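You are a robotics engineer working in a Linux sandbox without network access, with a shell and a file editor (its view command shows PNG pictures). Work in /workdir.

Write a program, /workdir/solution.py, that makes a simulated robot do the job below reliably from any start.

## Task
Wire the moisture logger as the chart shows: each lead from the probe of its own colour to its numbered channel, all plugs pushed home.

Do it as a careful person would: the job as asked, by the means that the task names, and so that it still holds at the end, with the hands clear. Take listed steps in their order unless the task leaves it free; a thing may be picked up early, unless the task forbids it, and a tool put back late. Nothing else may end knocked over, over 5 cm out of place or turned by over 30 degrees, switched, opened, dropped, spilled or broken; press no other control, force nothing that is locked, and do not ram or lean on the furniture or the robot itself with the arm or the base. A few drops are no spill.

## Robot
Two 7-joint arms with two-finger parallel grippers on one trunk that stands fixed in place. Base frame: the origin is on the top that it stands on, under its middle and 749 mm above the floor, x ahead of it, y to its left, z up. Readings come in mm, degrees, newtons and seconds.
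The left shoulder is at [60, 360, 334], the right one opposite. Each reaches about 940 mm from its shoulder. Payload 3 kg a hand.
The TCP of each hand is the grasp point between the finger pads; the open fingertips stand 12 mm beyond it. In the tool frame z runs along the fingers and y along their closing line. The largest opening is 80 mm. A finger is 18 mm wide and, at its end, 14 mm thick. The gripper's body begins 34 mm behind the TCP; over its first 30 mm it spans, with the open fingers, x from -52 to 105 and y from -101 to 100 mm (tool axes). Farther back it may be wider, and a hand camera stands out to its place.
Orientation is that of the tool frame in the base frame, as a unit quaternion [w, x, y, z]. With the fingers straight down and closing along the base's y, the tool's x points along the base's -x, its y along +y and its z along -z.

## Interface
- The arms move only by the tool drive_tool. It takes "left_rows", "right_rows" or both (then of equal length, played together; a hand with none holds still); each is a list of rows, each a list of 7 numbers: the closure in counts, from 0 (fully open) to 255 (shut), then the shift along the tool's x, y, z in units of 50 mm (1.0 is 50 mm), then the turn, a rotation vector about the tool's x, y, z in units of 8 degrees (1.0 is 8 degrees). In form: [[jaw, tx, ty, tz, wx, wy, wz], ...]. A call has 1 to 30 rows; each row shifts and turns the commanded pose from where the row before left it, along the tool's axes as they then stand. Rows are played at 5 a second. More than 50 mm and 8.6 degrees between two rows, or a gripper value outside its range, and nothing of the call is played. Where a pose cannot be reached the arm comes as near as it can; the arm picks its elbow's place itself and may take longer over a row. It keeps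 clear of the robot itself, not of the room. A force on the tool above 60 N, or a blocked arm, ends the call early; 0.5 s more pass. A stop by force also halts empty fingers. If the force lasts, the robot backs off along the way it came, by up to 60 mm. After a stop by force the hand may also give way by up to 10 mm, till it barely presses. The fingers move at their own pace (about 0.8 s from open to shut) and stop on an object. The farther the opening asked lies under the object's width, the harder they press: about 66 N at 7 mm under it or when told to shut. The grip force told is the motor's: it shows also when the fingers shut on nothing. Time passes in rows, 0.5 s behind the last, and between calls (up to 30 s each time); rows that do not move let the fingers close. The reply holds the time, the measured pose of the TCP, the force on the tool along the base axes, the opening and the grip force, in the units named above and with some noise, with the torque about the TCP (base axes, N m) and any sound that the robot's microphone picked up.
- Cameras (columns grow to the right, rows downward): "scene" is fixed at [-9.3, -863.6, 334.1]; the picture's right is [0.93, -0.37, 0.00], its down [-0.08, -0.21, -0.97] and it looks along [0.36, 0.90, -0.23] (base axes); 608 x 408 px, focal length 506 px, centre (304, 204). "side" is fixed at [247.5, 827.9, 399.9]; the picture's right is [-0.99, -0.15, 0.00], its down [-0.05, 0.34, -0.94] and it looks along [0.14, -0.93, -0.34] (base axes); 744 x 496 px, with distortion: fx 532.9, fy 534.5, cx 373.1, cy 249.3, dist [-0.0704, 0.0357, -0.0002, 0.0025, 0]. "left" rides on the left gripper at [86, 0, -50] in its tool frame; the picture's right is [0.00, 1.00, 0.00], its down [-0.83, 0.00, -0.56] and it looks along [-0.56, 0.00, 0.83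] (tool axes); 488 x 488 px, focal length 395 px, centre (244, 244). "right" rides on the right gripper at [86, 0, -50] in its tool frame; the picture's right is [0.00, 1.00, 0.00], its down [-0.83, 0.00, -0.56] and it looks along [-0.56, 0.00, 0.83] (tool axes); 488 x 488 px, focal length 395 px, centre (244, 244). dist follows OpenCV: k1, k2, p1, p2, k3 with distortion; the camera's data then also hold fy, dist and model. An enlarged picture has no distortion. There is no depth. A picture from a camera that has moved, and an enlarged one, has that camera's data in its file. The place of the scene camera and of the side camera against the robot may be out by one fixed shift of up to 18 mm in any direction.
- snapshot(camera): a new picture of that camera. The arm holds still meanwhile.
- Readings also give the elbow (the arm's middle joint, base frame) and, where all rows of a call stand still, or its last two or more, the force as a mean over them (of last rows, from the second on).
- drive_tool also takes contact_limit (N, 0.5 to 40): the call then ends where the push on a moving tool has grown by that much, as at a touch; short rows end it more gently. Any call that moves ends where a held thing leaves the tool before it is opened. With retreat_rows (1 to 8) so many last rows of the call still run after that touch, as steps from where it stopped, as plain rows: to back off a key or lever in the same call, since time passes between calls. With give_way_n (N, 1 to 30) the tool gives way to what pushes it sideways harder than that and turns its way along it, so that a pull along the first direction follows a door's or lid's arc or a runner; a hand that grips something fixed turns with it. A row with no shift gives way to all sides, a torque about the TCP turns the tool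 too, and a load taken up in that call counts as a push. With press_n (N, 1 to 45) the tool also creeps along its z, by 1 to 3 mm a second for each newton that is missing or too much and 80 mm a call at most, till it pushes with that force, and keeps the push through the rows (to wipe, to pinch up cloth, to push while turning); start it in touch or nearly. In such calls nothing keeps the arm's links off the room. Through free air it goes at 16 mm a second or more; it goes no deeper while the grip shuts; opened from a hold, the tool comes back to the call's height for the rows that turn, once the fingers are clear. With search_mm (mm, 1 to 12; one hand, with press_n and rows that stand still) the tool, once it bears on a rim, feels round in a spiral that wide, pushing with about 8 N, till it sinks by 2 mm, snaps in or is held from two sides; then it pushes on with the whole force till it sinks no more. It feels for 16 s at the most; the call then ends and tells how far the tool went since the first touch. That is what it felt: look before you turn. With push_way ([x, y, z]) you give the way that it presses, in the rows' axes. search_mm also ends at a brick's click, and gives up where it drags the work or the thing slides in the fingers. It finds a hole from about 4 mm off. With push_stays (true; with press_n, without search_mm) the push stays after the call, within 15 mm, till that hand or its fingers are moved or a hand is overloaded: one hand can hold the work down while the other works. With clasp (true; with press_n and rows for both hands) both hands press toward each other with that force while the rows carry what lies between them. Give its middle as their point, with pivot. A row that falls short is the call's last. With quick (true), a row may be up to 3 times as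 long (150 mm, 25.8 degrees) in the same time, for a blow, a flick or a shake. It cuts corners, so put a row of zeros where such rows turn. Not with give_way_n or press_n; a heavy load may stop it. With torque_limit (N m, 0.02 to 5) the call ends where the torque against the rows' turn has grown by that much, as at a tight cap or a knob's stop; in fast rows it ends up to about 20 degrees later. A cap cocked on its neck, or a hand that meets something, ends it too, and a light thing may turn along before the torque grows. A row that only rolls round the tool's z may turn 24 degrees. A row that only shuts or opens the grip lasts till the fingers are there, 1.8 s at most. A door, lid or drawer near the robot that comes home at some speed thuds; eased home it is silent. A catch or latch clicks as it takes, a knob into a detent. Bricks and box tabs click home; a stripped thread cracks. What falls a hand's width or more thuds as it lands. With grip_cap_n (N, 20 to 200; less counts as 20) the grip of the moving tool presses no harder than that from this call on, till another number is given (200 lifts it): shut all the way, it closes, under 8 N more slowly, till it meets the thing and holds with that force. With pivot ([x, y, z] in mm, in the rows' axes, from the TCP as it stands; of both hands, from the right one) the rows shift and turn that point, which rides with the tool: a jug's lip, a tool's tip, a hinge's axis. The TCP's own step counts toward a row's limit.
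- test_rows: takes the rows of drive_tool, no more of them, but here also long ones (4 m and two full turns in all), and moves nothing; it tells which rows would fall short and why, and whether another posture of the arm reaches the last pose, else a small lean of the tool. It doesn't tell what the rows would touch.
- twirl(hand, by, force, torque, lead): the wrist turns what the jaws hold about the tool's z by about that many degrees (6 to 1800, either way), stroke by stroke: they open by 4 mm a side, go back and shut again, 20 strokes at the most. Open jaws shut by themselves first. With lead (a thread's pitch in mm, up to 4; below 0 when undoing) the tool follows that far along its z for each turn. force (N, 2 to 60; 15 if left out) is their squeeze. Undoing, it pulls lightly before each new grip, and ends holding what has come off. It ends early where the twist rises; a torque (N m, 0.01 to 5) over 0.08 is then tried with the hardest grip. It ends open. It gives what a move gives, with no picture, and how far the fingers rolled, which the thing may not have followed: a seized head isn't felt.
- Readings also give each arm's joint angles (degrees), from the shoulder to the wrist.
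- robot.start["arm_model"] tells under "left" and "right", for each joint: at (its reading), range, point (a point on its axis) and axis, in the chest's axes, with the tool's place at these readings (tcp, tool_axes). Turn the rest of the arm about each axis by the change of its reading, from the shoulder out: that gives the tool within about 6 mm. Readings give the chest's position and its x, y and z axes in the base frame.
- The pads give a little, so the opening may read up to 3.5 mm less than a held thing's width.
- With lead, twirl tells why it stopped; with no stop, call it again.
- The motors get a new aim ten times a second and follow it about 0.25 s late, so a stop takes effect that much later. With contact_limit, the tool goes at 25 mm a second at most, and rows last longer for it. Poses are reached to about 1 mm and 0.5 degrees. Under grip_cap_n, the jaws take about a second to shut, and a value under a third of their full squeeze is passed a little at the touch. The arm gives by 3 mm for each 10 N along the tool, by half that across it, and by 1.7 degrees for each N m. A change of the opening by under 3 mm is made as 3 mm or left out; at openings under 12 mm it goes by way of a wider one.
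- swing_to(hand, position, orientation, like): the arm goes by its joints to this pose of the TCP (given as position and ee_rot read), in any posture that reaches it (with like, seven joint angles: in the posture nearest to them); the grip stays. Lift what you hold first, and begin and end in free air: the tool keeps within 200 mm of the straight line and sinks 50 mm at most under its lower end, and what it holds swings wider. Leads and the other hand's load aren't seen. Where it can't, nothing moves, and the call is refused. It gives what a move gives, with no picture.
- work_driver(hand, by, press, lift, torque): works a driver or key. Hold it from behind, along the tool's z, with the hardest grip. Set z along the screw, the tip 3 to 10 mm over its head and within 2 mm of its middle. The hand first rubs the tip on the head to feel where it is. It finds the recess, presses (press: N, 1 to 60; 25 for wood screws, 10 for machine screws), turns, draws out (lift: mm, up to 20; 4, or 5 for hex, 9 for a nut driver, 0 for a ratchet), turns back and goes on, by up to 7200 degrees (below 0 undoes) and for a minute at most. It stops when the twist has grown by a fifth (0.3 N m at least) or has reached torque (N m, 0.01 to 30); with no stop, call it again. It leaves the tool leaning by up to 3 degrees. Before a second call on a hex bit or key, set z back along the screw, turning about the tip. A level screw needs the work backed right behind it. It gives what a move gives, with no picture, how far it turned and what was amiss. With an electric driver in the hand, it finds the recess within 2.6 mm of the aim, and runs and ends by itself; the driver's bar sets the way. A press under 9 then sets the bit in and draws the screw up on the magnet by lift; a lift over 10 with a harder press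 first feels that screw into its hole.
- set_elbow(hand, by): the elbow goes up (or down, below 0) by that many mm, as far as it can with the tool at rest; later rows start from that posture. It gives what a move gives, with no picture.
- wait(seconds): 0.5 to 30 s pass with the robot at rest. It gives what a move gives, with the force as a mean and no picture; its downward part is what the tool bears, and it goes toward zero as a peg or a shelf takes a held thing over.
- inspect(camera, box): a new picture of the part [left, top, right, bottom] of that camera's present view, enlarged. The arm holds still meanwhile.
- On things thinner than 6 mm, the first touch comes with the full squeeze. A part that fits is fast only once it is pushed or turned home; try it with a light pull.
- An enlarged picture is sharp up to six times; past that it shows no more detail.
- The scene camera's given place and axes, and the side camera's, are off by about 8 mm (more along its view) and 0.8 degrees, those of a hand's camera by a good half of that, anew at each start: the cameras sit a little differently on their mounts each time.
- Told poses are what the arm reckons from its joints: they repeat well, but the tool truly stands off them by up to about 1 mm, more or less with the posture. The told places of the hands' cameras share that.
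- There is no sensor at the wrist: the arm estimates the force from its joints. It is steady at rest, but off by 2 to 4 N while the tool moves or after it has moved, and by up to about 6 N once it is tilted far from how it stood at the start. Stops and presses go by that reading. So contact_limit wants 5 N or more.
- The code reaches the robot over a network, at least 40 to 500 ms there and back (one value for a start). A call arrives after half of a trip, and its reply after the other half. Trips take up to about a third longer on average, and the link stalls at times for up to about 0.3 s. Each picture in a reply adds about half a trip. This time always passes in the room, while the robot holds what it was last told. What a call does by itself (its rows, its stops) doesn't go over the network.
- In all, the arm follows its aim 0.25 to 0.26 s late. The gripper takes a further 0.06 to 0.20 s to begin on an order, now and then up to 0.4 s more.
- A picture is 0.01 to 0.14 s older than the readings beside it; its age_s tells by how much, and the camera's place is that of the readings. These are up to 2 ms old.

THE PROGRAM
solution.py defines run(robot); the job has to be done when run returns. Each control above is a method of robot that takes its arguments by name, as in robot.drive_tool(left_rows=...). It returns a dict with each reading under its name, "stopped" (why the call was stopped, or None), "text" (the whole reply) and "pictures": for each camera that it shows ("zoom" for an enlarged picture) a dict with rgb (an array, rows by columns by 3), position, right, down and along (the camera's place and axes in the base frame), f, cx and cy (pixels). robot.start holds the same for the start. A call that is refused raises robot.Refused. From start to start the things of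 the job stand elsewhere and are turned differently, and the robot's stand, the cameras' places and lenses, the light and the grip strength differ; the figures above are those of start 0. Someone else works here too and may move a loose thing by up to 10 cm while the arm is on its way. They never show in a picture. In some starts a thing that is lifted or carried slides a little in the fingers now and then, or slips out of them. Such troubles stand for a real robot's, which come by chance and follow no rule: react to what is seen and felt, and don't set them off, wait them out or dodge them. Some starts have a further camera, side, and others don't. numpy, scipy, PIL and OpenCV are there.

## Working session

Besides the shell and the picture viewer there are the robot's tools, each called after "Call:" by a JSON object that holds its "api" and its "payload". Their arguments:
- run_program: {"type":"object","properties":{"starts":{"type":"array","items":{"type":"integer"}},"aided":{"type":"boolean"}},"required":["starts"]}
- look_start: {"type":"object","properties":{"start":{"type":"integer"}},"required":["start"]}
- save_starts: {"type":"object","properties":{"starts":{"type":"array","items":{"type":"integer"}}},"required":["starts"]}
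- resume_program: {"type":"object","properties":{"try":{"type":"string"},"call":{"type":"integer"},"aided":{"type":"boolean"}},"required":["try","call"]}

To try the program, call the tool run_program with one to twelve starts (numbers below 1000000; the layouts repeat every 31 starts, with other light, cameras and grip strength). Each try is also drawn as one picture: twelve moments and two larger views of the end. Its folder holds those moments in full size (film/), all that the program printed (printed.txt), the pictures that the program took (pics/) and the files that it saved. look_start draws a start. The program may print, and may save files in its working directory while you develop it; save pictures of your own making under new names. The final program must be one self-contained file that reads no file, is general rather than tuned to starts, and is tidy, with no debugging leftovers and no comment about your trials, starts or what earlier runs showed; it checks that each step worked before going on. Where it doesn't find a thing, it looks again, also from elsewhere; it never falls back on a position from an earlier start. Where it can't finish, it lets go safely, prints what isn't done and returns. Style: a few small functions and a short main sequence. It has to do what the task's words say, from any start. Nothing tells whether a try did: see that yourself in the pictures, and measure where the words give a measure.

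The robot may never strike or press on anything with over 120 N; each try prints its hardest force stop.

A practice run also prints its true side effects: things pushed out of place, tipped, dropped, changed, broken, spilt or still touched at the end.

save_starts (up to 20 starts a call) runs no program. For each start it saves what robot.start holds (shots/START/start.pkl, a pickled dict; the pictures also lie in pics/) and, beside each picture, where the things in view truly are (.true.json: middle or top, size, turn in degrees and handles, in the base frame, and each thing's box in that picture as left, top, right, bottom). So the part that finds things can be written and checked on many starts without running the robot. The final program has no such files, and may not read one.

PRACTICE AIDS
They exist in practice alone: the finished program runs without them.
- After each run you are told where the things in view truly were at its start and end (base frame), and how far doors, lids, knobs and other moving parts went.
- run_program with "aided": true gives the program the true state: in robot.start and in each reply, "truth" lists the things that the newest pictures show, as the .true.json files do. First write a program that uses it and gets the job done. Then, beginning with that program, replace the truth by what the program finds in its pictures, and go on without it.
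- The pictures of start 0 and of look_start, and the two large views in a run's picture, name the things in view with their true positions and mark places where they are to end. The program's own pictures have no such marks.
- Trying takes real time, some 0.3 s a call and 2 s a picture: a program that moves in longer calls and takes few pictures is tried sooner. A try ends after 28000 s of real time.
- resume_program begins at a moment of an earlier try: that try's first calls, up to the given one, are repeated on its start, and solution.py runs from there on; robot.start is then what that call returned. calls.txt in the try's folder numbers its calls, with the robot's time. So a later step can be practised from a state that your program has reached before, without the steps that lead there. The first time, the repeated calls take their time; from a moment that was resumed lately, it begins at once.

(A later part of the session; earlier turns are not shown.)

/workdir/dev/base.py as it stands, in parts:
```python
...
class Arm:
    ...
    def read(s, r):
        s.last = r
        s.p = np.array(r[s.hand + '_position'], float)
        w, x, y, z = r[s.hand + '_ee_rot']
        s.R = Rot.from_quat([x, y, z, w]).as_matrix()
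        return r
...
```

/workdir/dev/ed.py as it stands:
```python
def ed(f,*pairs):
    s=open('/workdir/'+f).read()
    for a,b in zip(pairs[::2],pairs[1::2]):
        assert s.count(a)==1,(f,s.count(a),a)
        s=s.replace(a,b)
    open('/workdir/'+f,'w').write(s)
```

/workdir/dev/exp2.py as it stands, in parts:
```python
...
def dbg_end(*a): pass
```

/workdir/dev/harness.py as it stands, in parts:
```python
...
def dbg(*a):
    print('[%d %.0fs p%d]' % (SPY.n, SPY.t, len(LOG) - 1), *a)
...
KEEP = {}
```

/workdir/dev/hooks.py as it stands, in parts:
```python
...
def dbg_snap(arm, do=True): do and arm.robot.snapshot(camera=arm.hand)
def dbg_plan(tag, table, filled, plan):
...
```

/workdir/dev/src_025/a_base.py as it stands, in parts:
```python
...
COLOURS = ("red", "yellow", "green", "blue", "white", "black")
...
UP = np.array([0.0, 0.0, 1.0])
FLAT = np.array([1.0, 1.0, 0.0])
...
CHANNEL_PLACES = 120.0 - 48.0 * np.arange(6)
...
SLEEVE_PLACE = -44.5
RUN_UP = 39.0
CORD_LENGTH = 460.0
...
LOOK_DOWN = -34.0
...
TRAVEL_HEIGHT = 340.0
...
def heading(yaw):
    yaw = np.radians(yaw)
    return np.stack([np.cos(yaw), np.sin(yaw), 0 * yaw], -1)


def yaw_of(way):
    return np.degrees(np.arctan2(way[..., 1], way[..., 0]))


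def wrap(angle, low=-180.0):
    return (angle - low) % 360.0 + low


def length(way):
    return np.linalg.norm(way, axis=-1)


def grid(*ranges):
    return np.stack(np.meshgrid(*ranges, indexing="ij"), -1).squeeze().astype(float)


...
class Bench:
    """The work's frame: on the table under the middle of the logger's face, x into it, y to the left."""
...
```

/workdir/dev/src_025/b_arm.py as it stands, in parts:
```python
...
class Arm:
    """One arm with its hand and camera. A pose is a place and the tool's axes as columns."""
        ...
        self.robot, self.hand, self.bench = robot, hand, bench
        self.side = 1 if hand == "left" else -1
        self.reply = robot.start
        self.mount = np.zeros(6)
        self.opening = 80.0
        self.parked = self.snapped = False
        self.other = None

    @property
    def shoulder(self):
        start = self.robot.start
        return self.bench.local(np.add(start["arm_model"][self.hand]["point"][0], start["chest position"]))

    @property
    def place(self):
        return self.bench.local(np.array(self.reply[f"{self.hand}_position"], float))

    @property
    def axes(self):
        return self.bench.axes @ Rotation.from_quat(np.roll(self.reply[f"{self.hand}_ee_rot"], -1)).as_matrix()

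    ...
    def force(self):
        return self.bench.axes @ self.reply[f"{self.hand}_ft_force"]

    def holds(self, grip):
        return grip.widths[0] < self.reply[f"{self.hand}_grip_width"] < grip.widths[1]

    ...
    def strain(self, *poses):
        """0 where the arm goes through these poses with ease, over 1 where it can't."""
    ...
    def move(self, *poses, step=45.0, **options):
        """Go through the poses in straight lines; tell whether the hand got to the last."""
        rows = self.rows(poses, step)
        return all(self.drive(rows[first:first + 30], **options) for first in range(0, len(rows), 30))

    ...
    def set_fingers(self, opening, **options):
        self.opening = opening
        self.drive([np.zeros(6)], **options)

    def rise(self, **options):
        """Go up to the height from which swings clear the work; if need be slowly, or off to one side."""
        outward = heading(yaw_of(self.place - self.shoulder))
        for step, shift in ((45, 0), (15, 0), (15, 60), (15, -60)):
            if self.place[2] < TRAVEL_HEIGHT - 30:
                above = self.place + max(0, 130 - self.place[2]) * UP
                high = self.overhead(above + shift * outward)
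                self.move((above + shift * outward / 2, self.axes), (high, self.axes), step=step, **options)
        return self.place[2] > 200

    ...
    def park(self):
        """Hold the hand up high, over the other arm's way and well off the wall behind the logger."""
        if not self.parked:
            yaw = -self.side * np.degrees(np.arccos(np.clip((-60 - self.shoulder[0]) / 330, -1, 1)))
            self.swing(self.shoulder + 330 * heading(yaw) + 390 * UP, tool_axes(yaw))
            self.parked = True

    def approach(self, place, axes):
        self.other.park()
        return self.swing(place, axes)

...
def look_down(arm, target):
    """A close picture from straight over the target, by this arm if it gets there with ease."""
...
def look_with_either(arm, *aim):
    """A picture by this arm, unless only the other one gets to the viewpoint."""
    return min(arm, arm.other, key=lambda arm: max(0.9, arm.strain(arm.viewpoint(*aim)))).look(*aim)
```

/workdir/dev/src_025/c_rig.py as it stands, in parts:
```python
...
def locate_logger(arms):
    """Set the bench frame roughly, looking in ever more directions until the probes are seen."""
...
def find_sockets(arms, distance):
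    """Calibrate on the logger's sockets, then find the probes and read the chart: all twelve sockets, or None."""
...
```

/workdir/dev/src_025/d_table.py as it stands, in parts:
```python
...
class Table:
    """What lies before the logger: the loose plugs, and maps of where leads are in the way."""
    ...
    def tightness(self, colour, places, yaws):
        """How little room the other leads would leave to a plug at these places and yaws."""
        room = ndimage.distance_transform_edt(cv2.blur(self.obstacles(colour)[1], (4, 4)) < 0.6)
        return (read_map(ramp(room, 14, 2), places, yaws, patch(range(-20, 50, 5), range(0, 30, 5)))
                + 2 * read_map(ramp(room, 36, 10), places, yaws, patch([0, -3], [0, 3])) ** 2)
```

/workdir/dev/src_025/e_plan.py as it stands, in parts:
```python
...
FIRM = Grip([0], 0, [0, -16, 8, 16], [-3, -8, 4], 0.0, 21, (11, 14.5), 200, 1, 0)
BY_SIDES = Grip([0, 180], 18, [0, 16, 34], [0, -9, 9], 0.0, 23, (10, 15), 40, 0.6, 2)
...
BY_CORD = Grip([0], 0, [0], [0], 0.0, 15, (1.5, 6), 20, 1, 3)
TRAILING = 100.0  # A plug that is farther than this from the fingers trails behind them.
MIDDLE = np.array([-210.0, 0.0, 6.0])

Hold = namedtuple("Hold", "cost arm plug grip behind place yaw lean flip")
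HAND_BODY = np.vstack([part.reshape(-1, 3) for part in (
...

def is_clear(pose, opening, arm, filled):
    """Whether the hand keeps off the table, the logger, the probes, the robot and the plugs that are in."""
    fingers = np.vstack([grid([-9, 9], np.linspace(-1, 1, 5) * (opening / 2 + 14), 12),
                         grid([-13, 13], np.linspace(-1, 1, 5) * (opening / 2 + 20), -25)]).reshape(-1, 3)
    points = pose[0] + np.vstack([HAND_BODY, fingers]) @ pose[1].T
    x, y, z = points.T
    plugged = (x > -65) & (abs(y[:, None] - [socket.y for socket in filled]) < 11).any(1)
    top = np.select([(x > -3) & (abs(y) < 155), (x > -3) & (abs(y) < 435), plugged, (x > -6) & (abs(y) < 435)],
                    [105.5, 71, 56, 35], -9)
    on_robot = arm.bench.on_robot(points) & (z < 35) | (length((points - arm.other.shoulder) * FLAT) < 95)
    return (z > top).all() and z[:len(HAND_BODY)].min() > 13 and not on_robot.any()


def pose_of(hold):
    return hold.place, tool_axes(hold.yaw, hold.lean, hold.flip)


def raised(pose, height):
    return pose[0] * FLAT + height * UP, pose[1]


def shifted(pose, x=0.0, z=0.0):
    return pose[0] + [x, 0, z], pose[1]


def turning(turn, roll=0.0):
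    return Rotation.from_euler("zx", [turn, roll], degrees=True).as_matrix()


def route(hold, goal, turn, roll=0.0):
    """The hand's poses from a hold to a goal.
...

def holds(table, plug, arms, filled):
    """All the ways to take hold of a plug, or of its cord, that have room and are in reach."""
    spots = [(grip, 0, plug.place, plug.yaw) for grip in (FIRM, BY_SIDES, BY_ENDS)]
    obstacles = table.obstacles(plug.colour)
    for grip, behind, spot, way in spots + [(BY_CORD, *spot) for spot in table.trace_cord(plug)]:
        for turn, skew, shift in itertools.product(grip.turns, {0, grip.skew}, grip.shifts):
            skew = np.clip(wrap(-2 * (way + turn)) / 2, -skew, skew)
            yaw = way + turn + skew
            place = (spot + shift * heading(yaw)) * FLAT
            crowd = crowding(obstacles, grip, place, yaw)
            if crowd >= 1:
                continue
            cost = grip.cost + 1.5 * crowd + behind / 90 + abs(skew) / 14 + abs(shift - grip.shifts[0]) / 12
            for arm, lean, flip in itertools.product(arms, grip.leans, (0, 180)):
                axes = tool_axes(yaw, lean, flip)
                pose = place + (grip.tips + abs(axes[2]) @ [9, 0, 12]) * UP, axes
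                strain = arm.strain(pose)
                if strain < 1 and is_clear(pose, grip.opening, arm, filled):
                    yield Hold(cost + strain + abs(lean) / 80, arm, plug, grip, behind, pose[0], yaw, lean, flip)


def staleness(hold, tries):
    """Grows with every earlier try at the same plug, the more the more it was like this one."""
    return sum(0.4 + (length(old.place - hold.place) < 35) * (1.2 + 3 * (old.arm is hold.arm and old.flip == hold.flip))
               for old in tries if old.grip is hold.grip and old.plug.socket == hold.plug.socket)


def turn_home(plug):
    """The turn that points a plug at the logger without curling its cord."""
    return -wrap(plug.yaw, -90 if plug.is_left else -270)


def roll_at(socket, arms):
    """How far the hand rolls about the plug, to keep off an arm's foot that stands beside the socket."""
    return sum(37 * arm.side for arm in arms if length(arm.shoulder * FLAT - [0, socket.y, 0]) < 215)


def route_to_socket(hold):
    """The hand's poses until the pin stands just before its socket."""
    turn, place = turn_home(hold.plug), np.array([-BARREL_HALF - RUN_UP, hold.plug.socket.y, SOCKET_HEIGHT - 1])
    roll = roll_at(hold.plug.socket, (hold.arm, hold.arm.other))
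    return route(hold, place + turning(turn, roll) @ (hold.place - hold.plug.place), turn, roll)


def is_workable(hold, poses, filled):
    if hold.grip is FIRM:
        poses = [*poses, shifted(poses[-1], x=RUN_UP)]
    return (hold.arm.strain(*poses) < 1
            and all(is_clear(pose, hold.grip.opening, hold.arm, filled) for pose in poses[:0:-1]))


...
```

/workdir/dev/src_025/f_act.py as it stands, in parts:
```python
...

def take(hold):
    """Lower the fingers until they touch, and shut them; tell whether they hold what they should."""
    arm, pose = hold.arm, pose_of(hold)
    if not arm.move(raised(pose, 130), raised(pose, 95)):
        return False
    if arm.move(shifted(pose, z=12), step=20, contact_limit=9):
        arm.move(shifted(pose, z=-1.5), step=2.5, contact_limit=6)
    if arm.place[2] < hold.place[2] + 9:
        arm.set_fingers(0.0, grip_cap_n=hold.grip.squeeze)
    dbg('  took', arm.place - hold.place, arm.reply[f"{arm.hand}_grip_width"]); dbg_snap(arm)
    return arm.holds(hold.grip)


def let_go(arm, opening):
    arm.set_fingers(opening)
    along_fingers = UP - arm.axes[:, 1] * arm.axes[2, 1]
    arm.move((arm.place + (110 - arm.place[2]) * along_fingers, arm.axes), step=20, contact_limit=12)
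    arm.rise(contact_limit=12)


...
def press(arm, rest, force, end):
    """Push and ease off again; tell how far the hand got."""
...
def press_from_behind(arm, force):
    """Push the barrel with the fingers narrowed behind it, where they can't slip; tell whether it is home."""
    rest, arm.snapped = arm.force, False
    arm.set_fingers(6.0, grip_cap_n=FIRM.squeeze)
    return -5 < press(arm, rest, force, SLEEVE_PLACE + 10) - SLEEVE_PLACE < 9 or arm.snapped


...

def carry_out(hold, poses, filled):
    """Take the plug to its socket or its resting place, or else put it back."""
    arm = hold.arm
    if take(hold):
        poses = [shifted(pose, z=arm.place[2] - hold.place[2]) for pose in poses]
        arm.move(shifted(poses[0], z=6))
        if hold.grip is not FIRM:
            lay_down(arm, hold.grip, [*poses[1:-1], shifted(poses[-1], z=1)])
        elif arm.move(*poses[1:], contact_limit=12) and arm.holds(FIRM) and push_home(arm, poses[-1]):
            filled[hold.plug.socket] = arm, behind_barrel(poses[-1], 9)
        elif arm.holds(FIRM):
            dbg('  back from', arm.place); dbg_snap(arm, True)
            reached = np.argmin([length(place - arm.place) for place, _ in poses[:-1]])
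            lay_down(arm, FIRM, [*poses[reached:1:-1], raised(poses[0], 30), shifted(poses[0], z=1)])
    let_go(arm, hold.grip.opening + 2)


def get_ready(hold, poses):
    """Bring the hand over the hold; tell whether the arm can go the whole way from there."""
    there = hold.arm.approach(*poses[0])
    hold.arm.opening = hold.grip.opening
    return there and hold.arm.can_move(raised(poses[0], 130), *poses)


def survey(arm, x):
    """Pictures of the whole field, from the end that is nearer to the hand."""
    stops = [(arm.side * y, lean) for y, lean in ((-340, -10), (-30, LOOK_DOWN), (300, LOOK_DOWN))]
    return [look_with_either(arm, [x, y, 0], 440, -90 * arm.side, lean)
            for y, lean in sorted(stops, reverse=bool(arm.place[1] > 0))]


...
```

View /workdir/v/a.png

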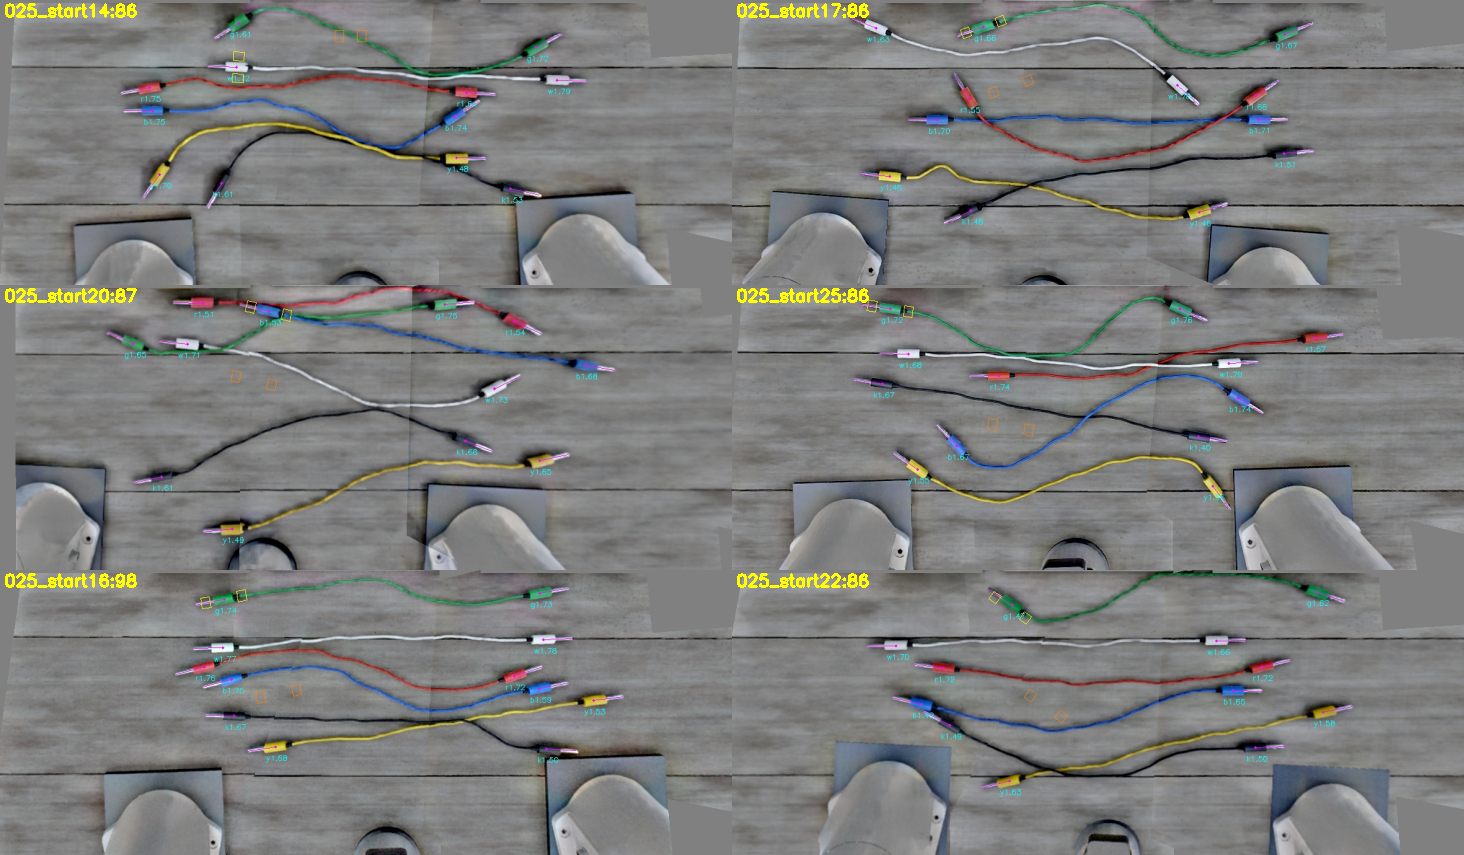

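```bash
cd /workdir && cat dev/tr.sh; sh dev/tr.sh 025_start17 484 500 330 | cut -c1-330; echo; grep -h "let_go" runs/02[35]_*/trace.txt | grep -v "set_fingers" | grep -iE "stop|reach|short|block" | wc -l; grep -h "let_go" runs/02[35]_*/trace.txt | grep -c set_fingers; for f in runs/02[35]_*/trace.txt; do grep "let_go" $f | grep -iE "stop|reach|short|block" | sed "s|^|$(basename $(dirname $f)) |" | sed -E 's/drive_tool|_run\/wire\/|handle_one_plug\/|joint=\S+//g' | cut -c1-260; done | head -30
```

```text
#!/bin/sh
awk -v a=$2 -v b=$3 '$1>=a && $1<=b' /workdir/runs/$1/trace.txt | sed -E 's/wire\/(handle_one_plug\/)?//; s/drive_tool //; s/\/<genexpr>|\/drive|; the commanded.*|look_with_either\/|look_from\/|carry_out\/|\.[0-9]//g; s/stops so far[^N]*N//' | cut -c1-${4:-230}
484 1171 right take/move posit=[387,17,19] ft_fo=[-0,-2,-0] grip_=23 joint=[63,32,-12,125,-3,36,-29]
485 1173 right take/move posit=[387,18,15] ft_fo=[-1,-1,0] grip_=23 joint=[64,32,-12,125,-4,35,-28] stopped in row 5 (right hand): the force on the tool changed by as much as was asked
486 1175 right take/set_fingers posit=[387,17,15] ft_fo=[-0,-1,0] grip_=12 joint=[64,32,-12,125,-4,35,-28]
487 1175 snapshot None take/dbg_snap  pic 77
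488 1177 right move posit=[386,17,21] ft_fo=[1,-1,-2] grip_=12 joint=[63,31,-11,125,-3,37,-29]
489 1179 right lay_down/move posit=[387,-3,30] ft_fo=[2,4,-1] grip_=12 joint=[62,28,-12,129,-4,34,-30] stopped in row 2 (right hand): the force on the tool changed by as much as was asked
490 1181 right lay_down/move posit=[388,-2,18] ft_fo=[3,4,0] grip_=12 joint=[62,30,-12,129,-4,33,-30]
491 1181 snapshot None lay_down/dbg_snap  pic 78
492 1184 right let_go/set_fingers posit=[389,-0,19] ft_fo=[1,-1,-0] grip_=24 joint=[62,30,-12,129,-4,33,-30]
493 1189 right let_go/move posit=[387,-3,99] ft_fo=[5,4,-8] grip_=25 joint=[62,18,-12,131,-6,43,-30]
494 1190 right let_go/rise/move posit=[387,-3,105] ft_fo=[5,5,-10] grip_=25 joint=[62,18,-12,131,-6,44,-31] stopped in row 1 (right hand): the force on the tool changed by as much as was asked
495 1192 right let_go/rise/move posit=[387,-3,106] ft_fo=[5,5,-12] grip_=25 joint=[61,17,-12,130,-6,44,-31] stopped in row 2 (right hand): the force on the tool changed by as much as was asked
496 1195 right let_go/rise/move posit=[406,16,125] ft_fo=[0,1,-9] grip_=25 joint=[61,19,-11,125,-6,49,-31] stopped in row 5 (right hand): the force on the tool changed by as much as was asked
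497 1197 right let_go/rise/move posit=[397,8,121] ft_fo=[1,4,-8] grip_=25 joint=[60,17,-11,128,-6,47,-32] stopped in row 2 (right hand): the force on the tool changed by as much as was asked
498 1200 right survey/look/swing/rise/move posit=[400,10,130] ft_fo=[5,4,-18] grip_=29 joint=[59,17,-10,126,-4,49,-36]  stopped in row 4 (right hand): the force on the tool passed its limit at 73 N (the readings are from after the stop)
499 1203 right survey/look/swing/rise/move posit=[399,12,136] ft_fo=[4,5,-18] grip_=30 joint=[57,17,-9,125,-1,52,-39]  stopped in row 5 (right hand): the force on the tool passed its limit at 83 N (the readings are from after the stop)
500 1206 right survey/look/swing/rise/move posit=[420,38,161] ft_fo=[1,2,-18] grip_=28 joint=[55,20,-7,116,0,60,-42]  stopped in row 8 (right hand): the force on the tool passed its limit at 72 N (the readings are from after the stop)

269
722
023_start6 309 583.5  right wire/carry_out/let_go/rise/move/<genexpr>/drive posit=[370.7,-467.8,223.1] ft_fo=[-1.1,-1.7,1.0] grip_=46.8  right hand out of reach, approached as far as the arm can: row 4 (row 4: joint 6, 7 at its end (1 is at the shoulder); shor
023_start6 310 584.5  right wire/carry_out/let_go/rise/move/<genexpr>/drive posit=[370.3,-468.7,225.0] ft_fo=[-1.3,-1.4,0.8] grip_=46.8  right hand out of reach, approached as far as the arm can: row 2 (row 2: joint 6, 7 at its end (1 is at the shoulder); shor
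023_start6 311 586.5  right wire/carry_out/let_go/rise/move/<genexpr>/drive posit=[398.7,-478.4,223.6] ft_fo=[-1.6,-0.8,1.3] grip_=46.8  right hand out of reach, approached as far as the arm can: row 3 (row 3: joint 6, 7 at its end (1 is at the shoulder); shor
023_start6 312 588.8  right wire/carry_out/let_go/rise/move/<genexpr>/drive posit=[368.8,-468.4,228.8] ft_fo=[-0.8,-0.5,0.2] grip_=46.8  right hand out of reach, approached as far as the arm can: row 3 (row 3: joint 6, 7 at its end (1 is at the shoulder); shor
023_start6 449 884.7  left wire/carry_out/let_go/set_fingers/drive posit=[451.4,-208.1,60.2] ft_fo=[-3.4,3.3,3.4] grip_=40.0  stops so far: 1, the hardest at 74 N stopped in row 1 (left hand): the force on the tool passed its limit at 74 N (the readings are fr
023_start6 450 885.6  left wire/carry_out/let_go/move/<genexpr>/drive posit=[452.7,-207.2,62.4] ft_fo=[-2.2,6.3,6.2] grip_=46.8  stops so far: 1, the hardest at 74 N stopped in row 1 (left hand): the force on the tool changed by as much as was asked; the comma
023_start6 451 897.3  left wire/carry_out/let_go/rise/move/<genexpr>/drive posit=[424.7,-167.7,332.6] ft_fo=[-0.7,0.4,2.1] grip_=47.2  stops so far: 1, the hardest at 74 N
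023_start6 472 926.7  left wire/carry_out/let_go/set_fingers/drive posit=[452.8,-226.2,61.5] ft_fo=[-1.3,-3.1,0.6] grip_=46.4  stops so far: 1, the hardest at 74 N
023_start6 473 929.0  left wire/carry_out/let_go/move/<genexpr>/drive posit=[452.6,-225.8,104.3] ft_fo=[0.2,-0.1,-0.8] grip_=46.4  stops so far: 1, the hardest at 74 N
023_start6 474 939.2  left wire/carry_out/let_go/rise/move/<genexpr>/drive posit=[416.8,-171.6,335.1] ft_fo=[1.1,-1.1,0.3] grip_=46.4  stops so far: 1, the hardest at 74 N
023_start6 497 981.8  left wire/carry_out/let_go/set_fingers/drive posit=[164.2,-53.8,18.5] ft_fo=[-1.0,0.4,1.1] grip_=46.8  stops so far: 1, the hardest at 74 N
023_start6 498 985.8  left wire/carry_out/let_go/move/<genexpr>/drive posit=[163.8,-53.7,105.0] ft_fo=[0.3,-0.2,0.5] grip_=46.8  stops so far: 1, the hardest at 74 N
023_start6 499 995.6  left wire/carry_out/let_go/rise/move/<genexpr>/drive posit=[164.1,-53.1,334.2] ft_fo=[-1.0,-1.8,-0.2] grip_=46.8  stops so far: 1, the hardest at 74 N
023_start6 521 1028.3  right wire/carry_out/let_go/set_fingers/drive posit=[450.8,-227.7,59.9] ft_fo=[-0.6,-0.4,0.9] grip_=46.8  stops so far: 1, the hardest at 74 N
023_start6 522 1030.7  right wire/carry_out/let_go/move/<genexpr>/drive posit=[451.0,-228.1,103.7] ft_fo=[-0.3,-0.5,0.7] grip_=46.8  stops so far: 1, the hardest at 74 N
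023_start6 523 1040.5  right wire/carry_out/let_go/rise/move/<genexpr>/drive posit=[450.6,-228.2,335.2] ft_fo=[0.2,-0.1,-0.9] grip_=46.8  stops so far: 1, the hardest at 74 N
023_start6 560 1118.2  right wire/carry_out/let_go/set_fingers/drive posit=[467.3,-146.6,50.4] ft_fo=[-0.7,-0.8,0.3] grip_=23.2  stops so far: 1, the hardest at 74 N
023_start6 561 1120.9  right wire/carry_out/let_go/move/<genexpr>/drive posit=[467.7,-146.4,104.7] ft_fo=[0.5,0.1,1.4] grip_=23.2  stops so far: 1, the hardest at 74 N
023_start6 562 1130.9  right wire/carry_out/let_go/rise/move/<genexpr>/drive posit=[467.2,-146.4,334.3] ft_fo=[-0.3,0.6,1.5] grip_=23.2  stops so far: 1, the hardest at 74 N
023_start6 585 1186.1  right wire/carry_out/let_go/set_fingers/drive posit=[309.8,-471.7,21.0] ft_fo=[0.1,0.6,1.8] grip_=46.8  stops so far: 1, the hardest at 74 N
023_start6 586 1190.1  right wire/carry_out/let_go/move/<genexpr>/drive posit=[310.3,-471.1,103.8] ft_fo=[0.4,0.3,0.0] grip_=46.8  stops so far: 1, the hardest at 74 N
023_start6 587 1200.0  right wire/carry_out/let_go/rise/move/<genexpr>/drive posit=[343.9,-485.2,335.0] ft_fo=[-0.8,0.5,0.4] grip_=46.8  stops so far: 1, the hardest at 74 N
023_start6 612 1233.2  right wire/carry_out/let_go/set_fingers/drive posit=[306.4,-471.6,9.8] ft_fo=[1.2,1.0,1.4] grip_=22.4  stops so far: 1, the hardest at 74 N
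023_start6 613 1237.6  right wire/carry_out/let_go/move/<genexpr>/drive posit=[307.1,-471.6,104.7] ft_fo=[0.9,0.7,0.6] grip_=22.4  stops so far: 1, the hardest at 74 N
023_start6 614 1247.5  right wire/carry_out/let_go/rise/move/<genexpr>/drive posit=[341.6,-487.8,334.4] ft_fo=[1.4,-0.2,0.6] grip_=22.4  stops so far: 1, the hardest at 74 N
023_start6 650 1325.2  right wire/carry_out/let_go/set_fingers/drive posit=[474.2,-426.5,50.9] ft_fo=[0.4,0.1,1.9] grip_=22.4  stops so far: 1, the hardest at 74 N
023_start6 651 1328.0  right wire/carry_out/let_go/move/<genexpr>/drive posit=[475.2,-426.9,106.5] ft_fo=[0.8,0.4,1.0] grip_=22.4  stops so far: 1, the hardest at 74 N
023_start6 652 1337.7  right wire/carry_out/let_go/rise/move/<genexpr>/drive posit=[475.4,-426.7,333.9] ft_fo=[-0.6,-0.4,1.1] grip_=22.4  stops so far: 1, the hardest at 74 N
023_start6 675 1380.4  right wire/carry_out/let_go/set_fingers/drive posit=[142.3,164.5,18.2] ft_fo=[0.8,0.1,1.3] grip_=46.8  stops so far: 1, the hardest at 74 N
023_start6 676 1384.4  right wire/carry_out/let_go/move/<genexpr>/drive posit=[142.6,164.3,103.6] ft_fo=[1.6,0.3,1.0] grip_=46.8  stops so far: 1, the hardest at 74 N
```

```bash
cd /workdir && for f in runs/02[35]_*/trace.txt; do grep "let_go" $f | grep -E "stopped in|out of reach" | sed "s|^|$(basename $(dirname $f)) |" | sed -E 's/drive_tool|_run\/wire\/|handle_one_plug\/|joint=\S+|wire\/|carry_out\/|\/<genexpr>|\/drive|stops so far[^N]*N|\.[0-9]|_start|the force on the tool//g' | cut -c1-175; done | grep -v "^02517" | head -40; sh dev/tr.sh 023_start6 445 450 200
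```

```text
0236 309 583  right let_go/rise/move posit=[370,-467,223] ft_fo=[-1,-1,1] grip_=46  right hand out of reach, approached as far as the arm can: row 4 (row 4: joint 6, 7 at its 
0236 310 584  right let_go/rise/move posit=[370,-468,225] ft_fo=[-1,-1,0] grip_=46  right hand out of reach, approached as far as the arm can: row 2 (row 2: joint 6, 7 at its 
0236 311 586  right let_go/rise/move posit=[398,-478,223] ft_fo=[-1,-0,1] grip_=46  right hand out of reach, approached as far as the arm can: row 3 (row 3: joint 6, 7 at its 
0236 312 588  right let_go/rise/move posit=[368,-468,228] ft_fo=[-0,-0,0] grip_=46  right hand out of reach, approached as far as the arm can: row 3 (row 3: joint 6, 7 at its 
0236 449 884  left let_go/set_fingers posit=[451,-208,60] ft_fo=[-3,3,3] grip_=40   stopped in row 1 (left hand):  passed its limit at 74 N (the readings are from after the st
0236 450 885  left let_go/move posit=[452,-207,62] ft_fo=[-2,6,6] grip_=46   stopped in row 1 (left hand):  changed by as much as was asked; the commanded pose now lies on the
02514 706 1538  right let_go/rise/move posit=[453,-437,222] ft_fo=[-1,-0,-0] grip_=23  right hand out of reach, approached as far as the arm can: row 4 (row 4: joint 5, 6 at i
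02514 707 1540  right let_go/rise/move posit=[453,-437,223] ft_fo=[0,-0,-1] grip_=23  right hand out of reach, approached as far as the arm can: row 2 (row 2: joint 5, 6 at it
02514 708 1541  right let_go/rise/move posit=[476,-441,225] ft_fo=[-1,0,-0] grip_=23  right hand out of reach, approached as far as the arm can: row 2 (row 2: joint 5, 6 at it
02514 709 1544  right let_go/rise/move posit=[442,-435,238] ft_fo=[-0,2,-0] grip_=23  right hand out of reach, approached as far as the arm can: row 4 (row 4: joint 5, 6 at it
02514 902 1951  right is_home/let_go/rise/move posit=[419,-436,106] ft_fo=[-0,1,-0] grip_=21  right hand out of reach, approached as far as the arm can: row 1 (row 1: the arm 
02519 960 2067  right let_go/rise/move posit=[440,-399,233] ft_fo=[3,2,-1] grip_=23  right hand out of reach, approached as far as the arm can: row 4 (row 4: joint 5, 6 at its
02519 961 2068  right let_go/rise/move posit=[440,-399,237] ft_fo=[1,3,0] grip_=23  right hand out of reach, approached as far as the arm can: row 2 (row 2: joint 5, 6 at its 
02519 962 2070  right let_go/rise/move posit=[470,-403,239] ft_fo=[1,2,-0] grip_=23  right hand out of reach, approached as far as the arm can: row 4 (row 4: joint 5, 6 at its
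02519 963 2072  right let_go/rise/move posit=[435,-399,249] ft_fo=[1,1,-0] grip_=23  right hand out of reach, approached as far as the arm can: row 5 (row 5: joint 5, 6 at its
02520 262 567  right let_go/rise/move posit=[366,-510,164] ft_fo=[1,2,3] grip_=46  right hand out of reach, approached as far as the arm can: row 3 (row 3: the arm would meet 
02520 263 568  right let_go/rise/move posit=[366,-510,164] ft_fo=[1,2,3] grip_=46  right hand out of reach, approached as far as the arm can: row 2 (row 2: the arm would meet 
02520 264 572  right let_go/rise/move posit=[398,-526,197] ft_fo=[-0,1,2] grip_=46  right hand out of reach, approached as far as the arm can: row 6 (row 6: the arm would meet
02520 265 573  right let_go/rise/move posit=[398,-525,197] ft_fo=[-1,2,2] grip_=46  right hand out of reach, approached as far as the arm can: row 1 (row 1: the arm would meet
02521 223 451  left let_go/rise/move posit=[510,354,205] ft_fo=[0,-0,-0] grip_=22  left hand out of reach, approached as far as the arm can: row 4 (row 4: joint 5, 6 at its en
02521 224 452  left let_go/rise/move posit=[510,354,211] ft_fo=[1,-1,-1] grip_=22  left hand out of reach, approached as far as the arm can: row 2 (row 2: joint 5, 6 at its en
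02521 225 454  left let_go/rise/move posit=[523,353,208] ft_fo=[0,-1,0] grip_=22  left hand out of reach, approached as far as the arm can: row 2 (row 2: joint 5, 6 at its end
02521 226 457  left let_go/rise/move posit=[488,354,230] ft_fo=[0,-1,0] grip_=22  left hand out of reach, approached as far as the arm can: row 5 (row 5: joint 5, 6 at its end
02523 803 1936  right is_home/let_go/rise/move posit=[423,-415,107] ft_fo=[1,0,-0] grip_=20  right hand out of reach, approached as far as the arm can: row 1 (row 1: the arm c
445 878 left take/move posit=[454,-226,88] ft_fo=[0,2,-1] grip_=45 joint=[60,42,-2,95,-24,34,79]
446 880 left take/move posit=[452,-228,58] ft_fo=[0,-1,0] grip_=45 joint=[60,45,-3,95,-24,31,80] stopped in row 3 (left hand): the force on the tool changed by as much as was asked
447 883 left take/set_fingers posit=[452,-226,59] ft_fo=[-0,-1,-0] grip_=0 joint=[60,45,-3,95,-24,32,80]
448 883 snapshot None take/dbg_snap  pic 76
449 884 left let_go/set_fingers posit=[451,-208,60] ft_fo=[-3,3,3] grip_=40 joint=[60,43,-4,98,-25,32,80]  stopped in row 1 (left hand): the force on the tool passed its limit at 74 N (the readings ar
450 885 left let_go/move posit=[452,-207,62] ft_fo=[-2,6,6] grip_=46 joint=[60,43,-4,98,-25,32,80]  stopped in row 1 (left hand): the force on the tool changed by as much as was asked
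```

```bash
cd /workdir && cat > /tmp/e1.py <<'EOF'
import sys; sys.path.insert(0,'dev')
from ed import ed
ed('src/b_arm.py',
'''    def holds(self, grip):''','''    @property
    def touched(self):
        return "force" in str(self.reply.get("stopped"))

    def holds(self, grip):''',
'''            if self.place[2] < TRAVEL_HEIGHT - 30:
''','''            if self.place[2] < TRAVEL_HEIGHT - 30 and not self.touched:
''')
s=open('src/e_plan.py').read()
a=s.index('def is_workable'); 
s=s[:a]+'''def is_workable(job, hold, poses):
    if hold.grip is FIRM:
        poses = [*poses, shifted(poses[-1], x=RUN_UP)]
    return hold.arm.strain(*poses) < 1 and all(is_clear(job, hold.arm, pose, hold.grip.opening) for pose in poses[:0:-1])


def is_handy(job, plug):
    """Whether a plug that lay so could go straight into its socket."""
    for lean, flip, arm in itertools.product(FIRM.leans, (0, 180), job.arms):
        hold = Hold(0, arm, plug, FIRM, 0, plug.place - 3 * heading(plug.yaw) + 8 * UP, plug.yaw, lean, flip)
        if (arm.strain(pose_of(hold)) < 0.6 and is_clear(job, arm, shifted(pose_of(hold), x=15), FIRM.opening)
                and is_workable(job, hold, route_to_socket(hold))):
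            return True
    return False


def overhung(job, colour, places, margin=0.0):
    """Whether places are where the lead of this colour hangs once it is wired."""
    right, left = sorted(socket.y for socket in job.sockets if socket.colour == colour)
    x, y, _ = places.T
    return (x > -175 - margin) & (y > right - 40 - margin) & (y < left + 40 + margin)


def resting_places(job, table, plug, trailing):
    """Places and yaws to lay a plug down in, the best first: where it lies handy, or else near the middle."""
    spots = grid(np.arange(-335, -120, 15), np.arange(-440, 441, 20), 6).reshape(-1, 3)
    spots = spots[length(spots - plug.place) > 45]
    covered = sum(overhung(job, colour, spots, 25) for colour in job.order[:job.order.index(plug.colour)])
    options = []
    for share in [0] if trailing else [0, 0.5, 1]:
        turn = np.clip(share * turn_home(plug), -95, 95)
        yaws = yaw_of(plug.place - spots) if trailing else np.full(len(spots), plug.yaw + turn)
        settled = yaws - SPRING_BACK * turn
        costs = 250 * table.tightness(plug.colour, spots, settled) + length(spots - plug.place) + abs(spots[:, 1]) / 4
        costs += 400 * covered + abs(abs(turn_home(plug) - (1 - SPRING_BACK) * turn) - 90)
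        options += zip(costs, spots, yaws, settled)
    options.sort(key=lambda option: option[0])
    handy = ((spot, yaw) for _, spot, yaw, settled in options if is_handy(job, plug._replace(place=spot, yaw=settled)))
    central = ((spot, yaw) for _, spot, yaw, _ in options if length(spot - MIDDLE) < 150 and yaw != plug.yaw)
    return [*itertools.islice(handy, 200), *itertools.islice(central, 100)]


def route_to_rest(job, hold, rests):
    """The hand's poses that leave the plug in the first of the resting places that it gets to, or None."""
    wired = [[SLEEVE_PLACE, socket.y, 0] for socket in job.filled if socket.colour == hold.plug.colour]
    if hold.grip is BY_CORD and any(length(hold.place - end) < 150 for end in wired):
        return None
    for spot, yaw in rests:
        if hold.behind > TRAILING:
            turn = wrap(yaw - hold.yaw)
            goal = spot * FLAT - hold.behind * heading(yaw) + hold.place * UP
        else:
            turn = yaw - hold.plug.yaw
            goal = spot + turning(turn) @ (hold.place - hold.plug.place)
        if abs(turn) < 100 and all(150 < length(goal - end) < CORD_LENGTH - hold.behind - 30 for end in wired):
            poses = route(hold, goal, turn)
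            if is_workable(job, hold, poses):
                return poses
    return None


def mates_of(table, plug):
    return [mate for mate in table.plugs if mate.colour == plug.colour and mate.place is not plug.place]


def with_socket(job, table, plug):
    """A lead's left end goes into the left one of its sockets, so that its cord makes no loop."""
    pair, mates = sorted(socket for socket in job.sockets if socket.colour == plug.colour), mates_of(table, plug)
    is_left = plug.place[1] > mates[0].place[1] if mates else plug.yaw > 0
    socket = (max if is_left else min)(socket for socket in pair if socket not in job.filled)
    return plug._replace(socket=socket, is_left=socket == pair[1])


def delay(job, table, plug, colour):
    """How well a plug can wait while the lead of this colour is wired.

    Plugs in its way go first, from the rear. Then goes the end that is nearer to the logger and drags its mate less.
    """
    if plug.colour != colour:
        return plug.place[0] / 20 - 15 + 5 * sum(old.plug.socket == plug.socket for old in job.tries[-8:])
    drag = sum(length(mate.place - [SLEEVE_PLACE, plug.socket.y, 0]) - CORD_LENGTH for mate in mates_of(table, plug))
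    return (max(drag, 0) + min(-plug.place[0], 120)) / 20


def plans(job, table, plugs, colour):
    """Holds with their routes, the best first. Plugs of another colour than this are only laid aside."""
    options, rests = [], {}
    for plug in (with_socket(job, table, plug) for plug in plugs):
        for hold in holds(job, table, plug):
            if hold.grip is not FIRM or plug.colour == colour:
                cost = hold.arm.strain(*route_to_socket(hold)) - 1.5 if hold.grip is FIRM else 0.3
                cost += delay(job, table, plug, colour) + staleness(hold, job.tries) + 0.3 * hold.arm.parked
                options.append((hold.cost + cost, hold))
    for _, hold in sorted(options, key=lambda option: option[0]):
        kind = hold.plug.socket, hold.behind > TRAILING
        if hold.grip is not FIRM and kind not in rests:
            rests[kind] = resting_places(job, table, hold.plug, kind[1])
        poses = route_to_socket(hold) if hold.grip is FIRM else route_to_rest(job, hold, rests[kind])
        if poses and is_workable(job, hold, poses):
            yield hold, poses
'''
open('src/e_plan.py','w').write(s)
ed('src/e_plan.py',
'''MIDDLE = np.array([-210.0, 0.0, 6.0])

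''','''SPRING_BACK = 0.6  # The cord undoes this share of the turn that a plug is laid down with.
MIDDLE = np.array([-210.0, 0.0, 6.0])

Job = namedtuple("Job", "arms sockets order filled tries")
''',
'def is_clear(pose, opening, arm, filled):','def is_clear(job, arm, pose, opening):',
'[socket.y for socket in filled]) < 11','[socket.y for socket in job.filled]) < 11',
'def holds(table, plug, arms, filled):','def holds(job, table, plug):',
'itertools.product(arms, grip.leans, (0, 180))','itertools.product(job.arms, grip.leans, (0, 180))',
'is_clear(pose, grip.opening, arm, filled)','is_clear(job, arm, pose, grip.opening)')
s=open('src/f_act.py').read()
a=s.index('def survey('); 
s=s[:a]+'''def survey(arms, filled, attempt=0):
    """Look over the whole field with the hand that is at work; each further attempt looks from elsewhere."""
    arm, x = (max if attempt else min)(arms, key=lambda arm: arm.parked), (-215, -130, -290)[attempt // 2]
    stops = [(arm.side * y, lean) for y, lean in ((-340, -10), (-30, LOOK_DOWN), (300, LOOK_DOWN))]
    return Table([look_with_either(arm, [x, y, 0], 440, -90 * arm.side, lean)
                  for y, lean in sorted(stops, reverse=bool(arm.place[1] > 0))], filled)


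def handle_one_plug(job, table, colour):
    """Look closely at the most pressing plug of this lead, or in its way, and move it on; tell whether there is one."""
    plugs = [plug for plug in table.plugs if plug.colour == colour or overhung(job, colour, plug.place)]
    first = next(plans(job, table, plugs, colour), None)
    dbg_plan('plan', table, job.filled, first)
    if first is None:
        return False
    aim = first[0]
    table = Table(table.views + [look_down(aim.arm, aim.place)], job.filled)
    same = [plug for plug in table.plugs if plug.colour == aim.plug.colour and length(plug.place - aim.plug.place) < 30]
    for hold, poses in itertools.islice(plans(job, table, same, colour), 3):
        dbg_plan(' close', table, job.filled, (hold, poses))
        job.tries.append(hold)
        if get_ready(hold, poses):
            carry_out(job, hold, poses)
            return True
        dbg('  NOT READY')
    job.tries.append(aim)
    return True


def is_home(job, arm, pose):
    """Press a plug that was put in once more, if the fingers get to it; tell whether it is still there."""
    there = arm.approach(*pose)
    arm.opening = FIRM.opening
    reached = there and arm.move(raised(pose, 130)) and arm.move(pose, contact_limit=9)
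    home = not reached or press_from_behind(arm, 45)
    dbg('  ck' if home else 'GONE', int(pose[0][1]), reached, arm.reply[f"{arm.hand}_grip_width"])
    let_go(job, arm, FIRM.opening)
    return home


def wire_lead(job, colour):
    """Clear other plugs out of a lead's way, and plug in both of its ends."""
    idle = 0
    for _ in range(20):
        if idle < 6 and sum(socket.colour == colour for socket in job.filled) < 2:
            idle = 0 if handle_one_plug(job, survey(job.arms, job.filled, idle), colour) else idle + 1


def wire(job):
    """Wire lead after lead, check every plug, and go round again for what is missing."""
    for _ in range(3):
        for colour in job.order:
            wire_lead(job, colour)
        if len(job.filled) == len(job.sockets):
            for socket, seat in sorted(job.filled.items(), key=lambda item: item[1][0].side):
                if not roll_at(socket, job.arms) and not is_home(job, *seat):
                    del job.filled[socket]
        if len(job.filled) == len(job.sockets):
            return


def wiring_order(arms, sockets):
    """The leads from the front to the rear; but one with a cramped socket goes before its neighbours are in."""
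    plugs = survey(arms, {}).plugs
    return sorted(range(len(COLOURS)), reverse=True, key=lambda colour: (
        any(roll_at(socket, arms) for socket in sockets if socket.colour == colour),
        np.mean([plug.place[0] for plug in plugs if plug.colour == colour] or MIDDLE[0])))


def run(robot):
    bench = Bench()
    arms = [Arm(robot, "left", bench), Arm(robot, "right", bench)]
    arms[0].other, arms[1].other = arms[1], arms[0]
    sockets = locate_logger(arms) and (find_sockets(arms, 300) or find_sockets(arms, 330))
    if not sockets:
        print("Nothing is wired: the logger, the probes or the chart could not be made out.")
        return
    job = Job(arms, sockets, wiring_order(arms, sockets), filled={}, tries=[])
    dbg(*['%s%d' % ('rygbwk'[c], round(y)) for c, y in sockets], arms[0].shoulder[:2], arms[1].shoulder[:2], 'order', ''.join('rygbwk'[c] for c in job.order)); KEEP.update(bench=(bench.origin, bench.yaw), mounts={a.hand: a.mount for a in arms}, order=job.order)
    try:
        wire(job)
        dbg_end(arms, sockets)
        for arm in arms:
            arm.park()
    except Caught as trouble:
        print(trouble)
    for socket in sockets:
        if socket not in job.filled:
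            print(f"Not done: the {COLOURS[socket.colour]} lead is not in its",
                  "channel." if socket.y in CHANNEL_PLACES else "probe.")
'''
open('src/f_act.py','w').write(s)
ed('src/f_act.py',
'''def take(hold):''','''class Caught(Exception):
    """A hand can't get free of a cord without force."""


def take(hold):''',
'''def let_go(arm, opening):
    arm.set_fingers(opening)
    along_fingers = UP - arm.axes[:, 1] * arm.axes[2, 1]
    arm.move((arm.place + (110 - arm.place[2]) * along_fingers, arm.axes), step=20, contact_limit=12)
    arm.rise(contact_limit=12)
''','''def let_go(job, arm, opening):
    """Open, wider once off the work, and go up. Where a cord hangs on a finger, go down again and step aside."""
    arm.set_fingers(opening)
    axes = arm.axes
    low = arm.place + 28 * (UP - axes[:, 1] * axes[2, 1])
    for aside in (0, 25, -25, 70, -70):
        pose = low + aside * axes[:, 1] * FLAT, axes
        roomy = is_clear(job, arm, pose, opening + 30)
        if roomy or not aside:
            arm.move(pose, step=20, contact_limit=12)
            arm.set_fingers(opening + 30 * roomy)
            arm.rise(contact_limit=12)
            if not arm.touched:
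                return
            dbg('  HOOKED', aside, arm.place, arm.force); dbg_snap(arm)
            arm.move((low, axes), step=20, contact_limit=12)
    raise Caught(f"The {arm.hand} hand is caught in a cord and stays where it is, open.")
''',
'''where they can't slip; tell whether it is home."""''','''where they can't slip; tell whether it is there."""''',
'''    return -5 < press(arm, rest, force, SLEEVE_PLACE + 10) - SLEEVE_PLACE < 9 or arm.snapped
''','''    return press(arm, rest, force, SLEEVE_PLACE + 10) < SLEEVE_PLACE + 9 or arm.holds(BY_SIDES) or arm.snapped
''',
'def carry_out(hold, poses, filled):','def carry_out(job, hold, poses):',
'            filled[hold.plug.socket] =','            job.filled[hold.plug.socket] =',
'let_go(arm, hold.grip.opening + 2)','let_go(job, arm, hold.grip.opening + 2)')
EOF
python3 /tmp/e1.py && sh dev/build.sh; grep -h -B1 -E "GONE| ck " runs/025_*/out.txt | grep -A1 -E "press -?[01]\.[0-9] " | grep -v "^--" | paste - - | cut -c1-140 | head -20; grep -h "stopped in" runs/025_start17/trace.txt | sed -E 's/.*stopped in row [0-9]+ //' | cut -c1-60 | sed -E 's/[0-9]+ N.*//' | sort | uniq -c; grep -rn '"stopped"\|stopped' dev/exp*.py | head -3
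```

```text
unused ['os']
[1095 2358s p116]   press 0.4 [-4. -4.  1.] False	[1096 2360s p116] GONE -24 True 12.6
[1844 4164s p212]   press 1.1 [ 1. -2. -2.] False	[1844 4164s p212] GONE 72 True 6.9
[882 2114s p112]   press 1.0 [-41.  -4.   2.] False	[892 2133s p112] GONE 310 True 13.1
      4 (left hand): it sank and bears again, or is held from two si
      1 (left hand): the arm was blocked (arm near the other arm); t
      1 (left hand): the arm was blocked (forearm on the other arm);
      2 (left hand): the arm was blocked (hand on the other arm); th
      9 (left hand): the force on the tool changed by as much as was
      1 (left hand): the force on the tool passed its limit at 
      8 (right hand): it sank and bears again, or is held from two s
      4 (right hand): the arm was blocked (forearm on the other arm)
      1 (right hand): the arm was blocked (upper arm on the other ar
      1 (right hand): the arm was blocked; the commanded pose is now
     30 (right hand): the force on the tool changed by as much as wa
    265 (right hand): the force on the tool passed its limit at 
      1 (right hand): the force on the tool passed its limit at 101 
      1 (right hand): the held thing left the tool; the commanded po
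```

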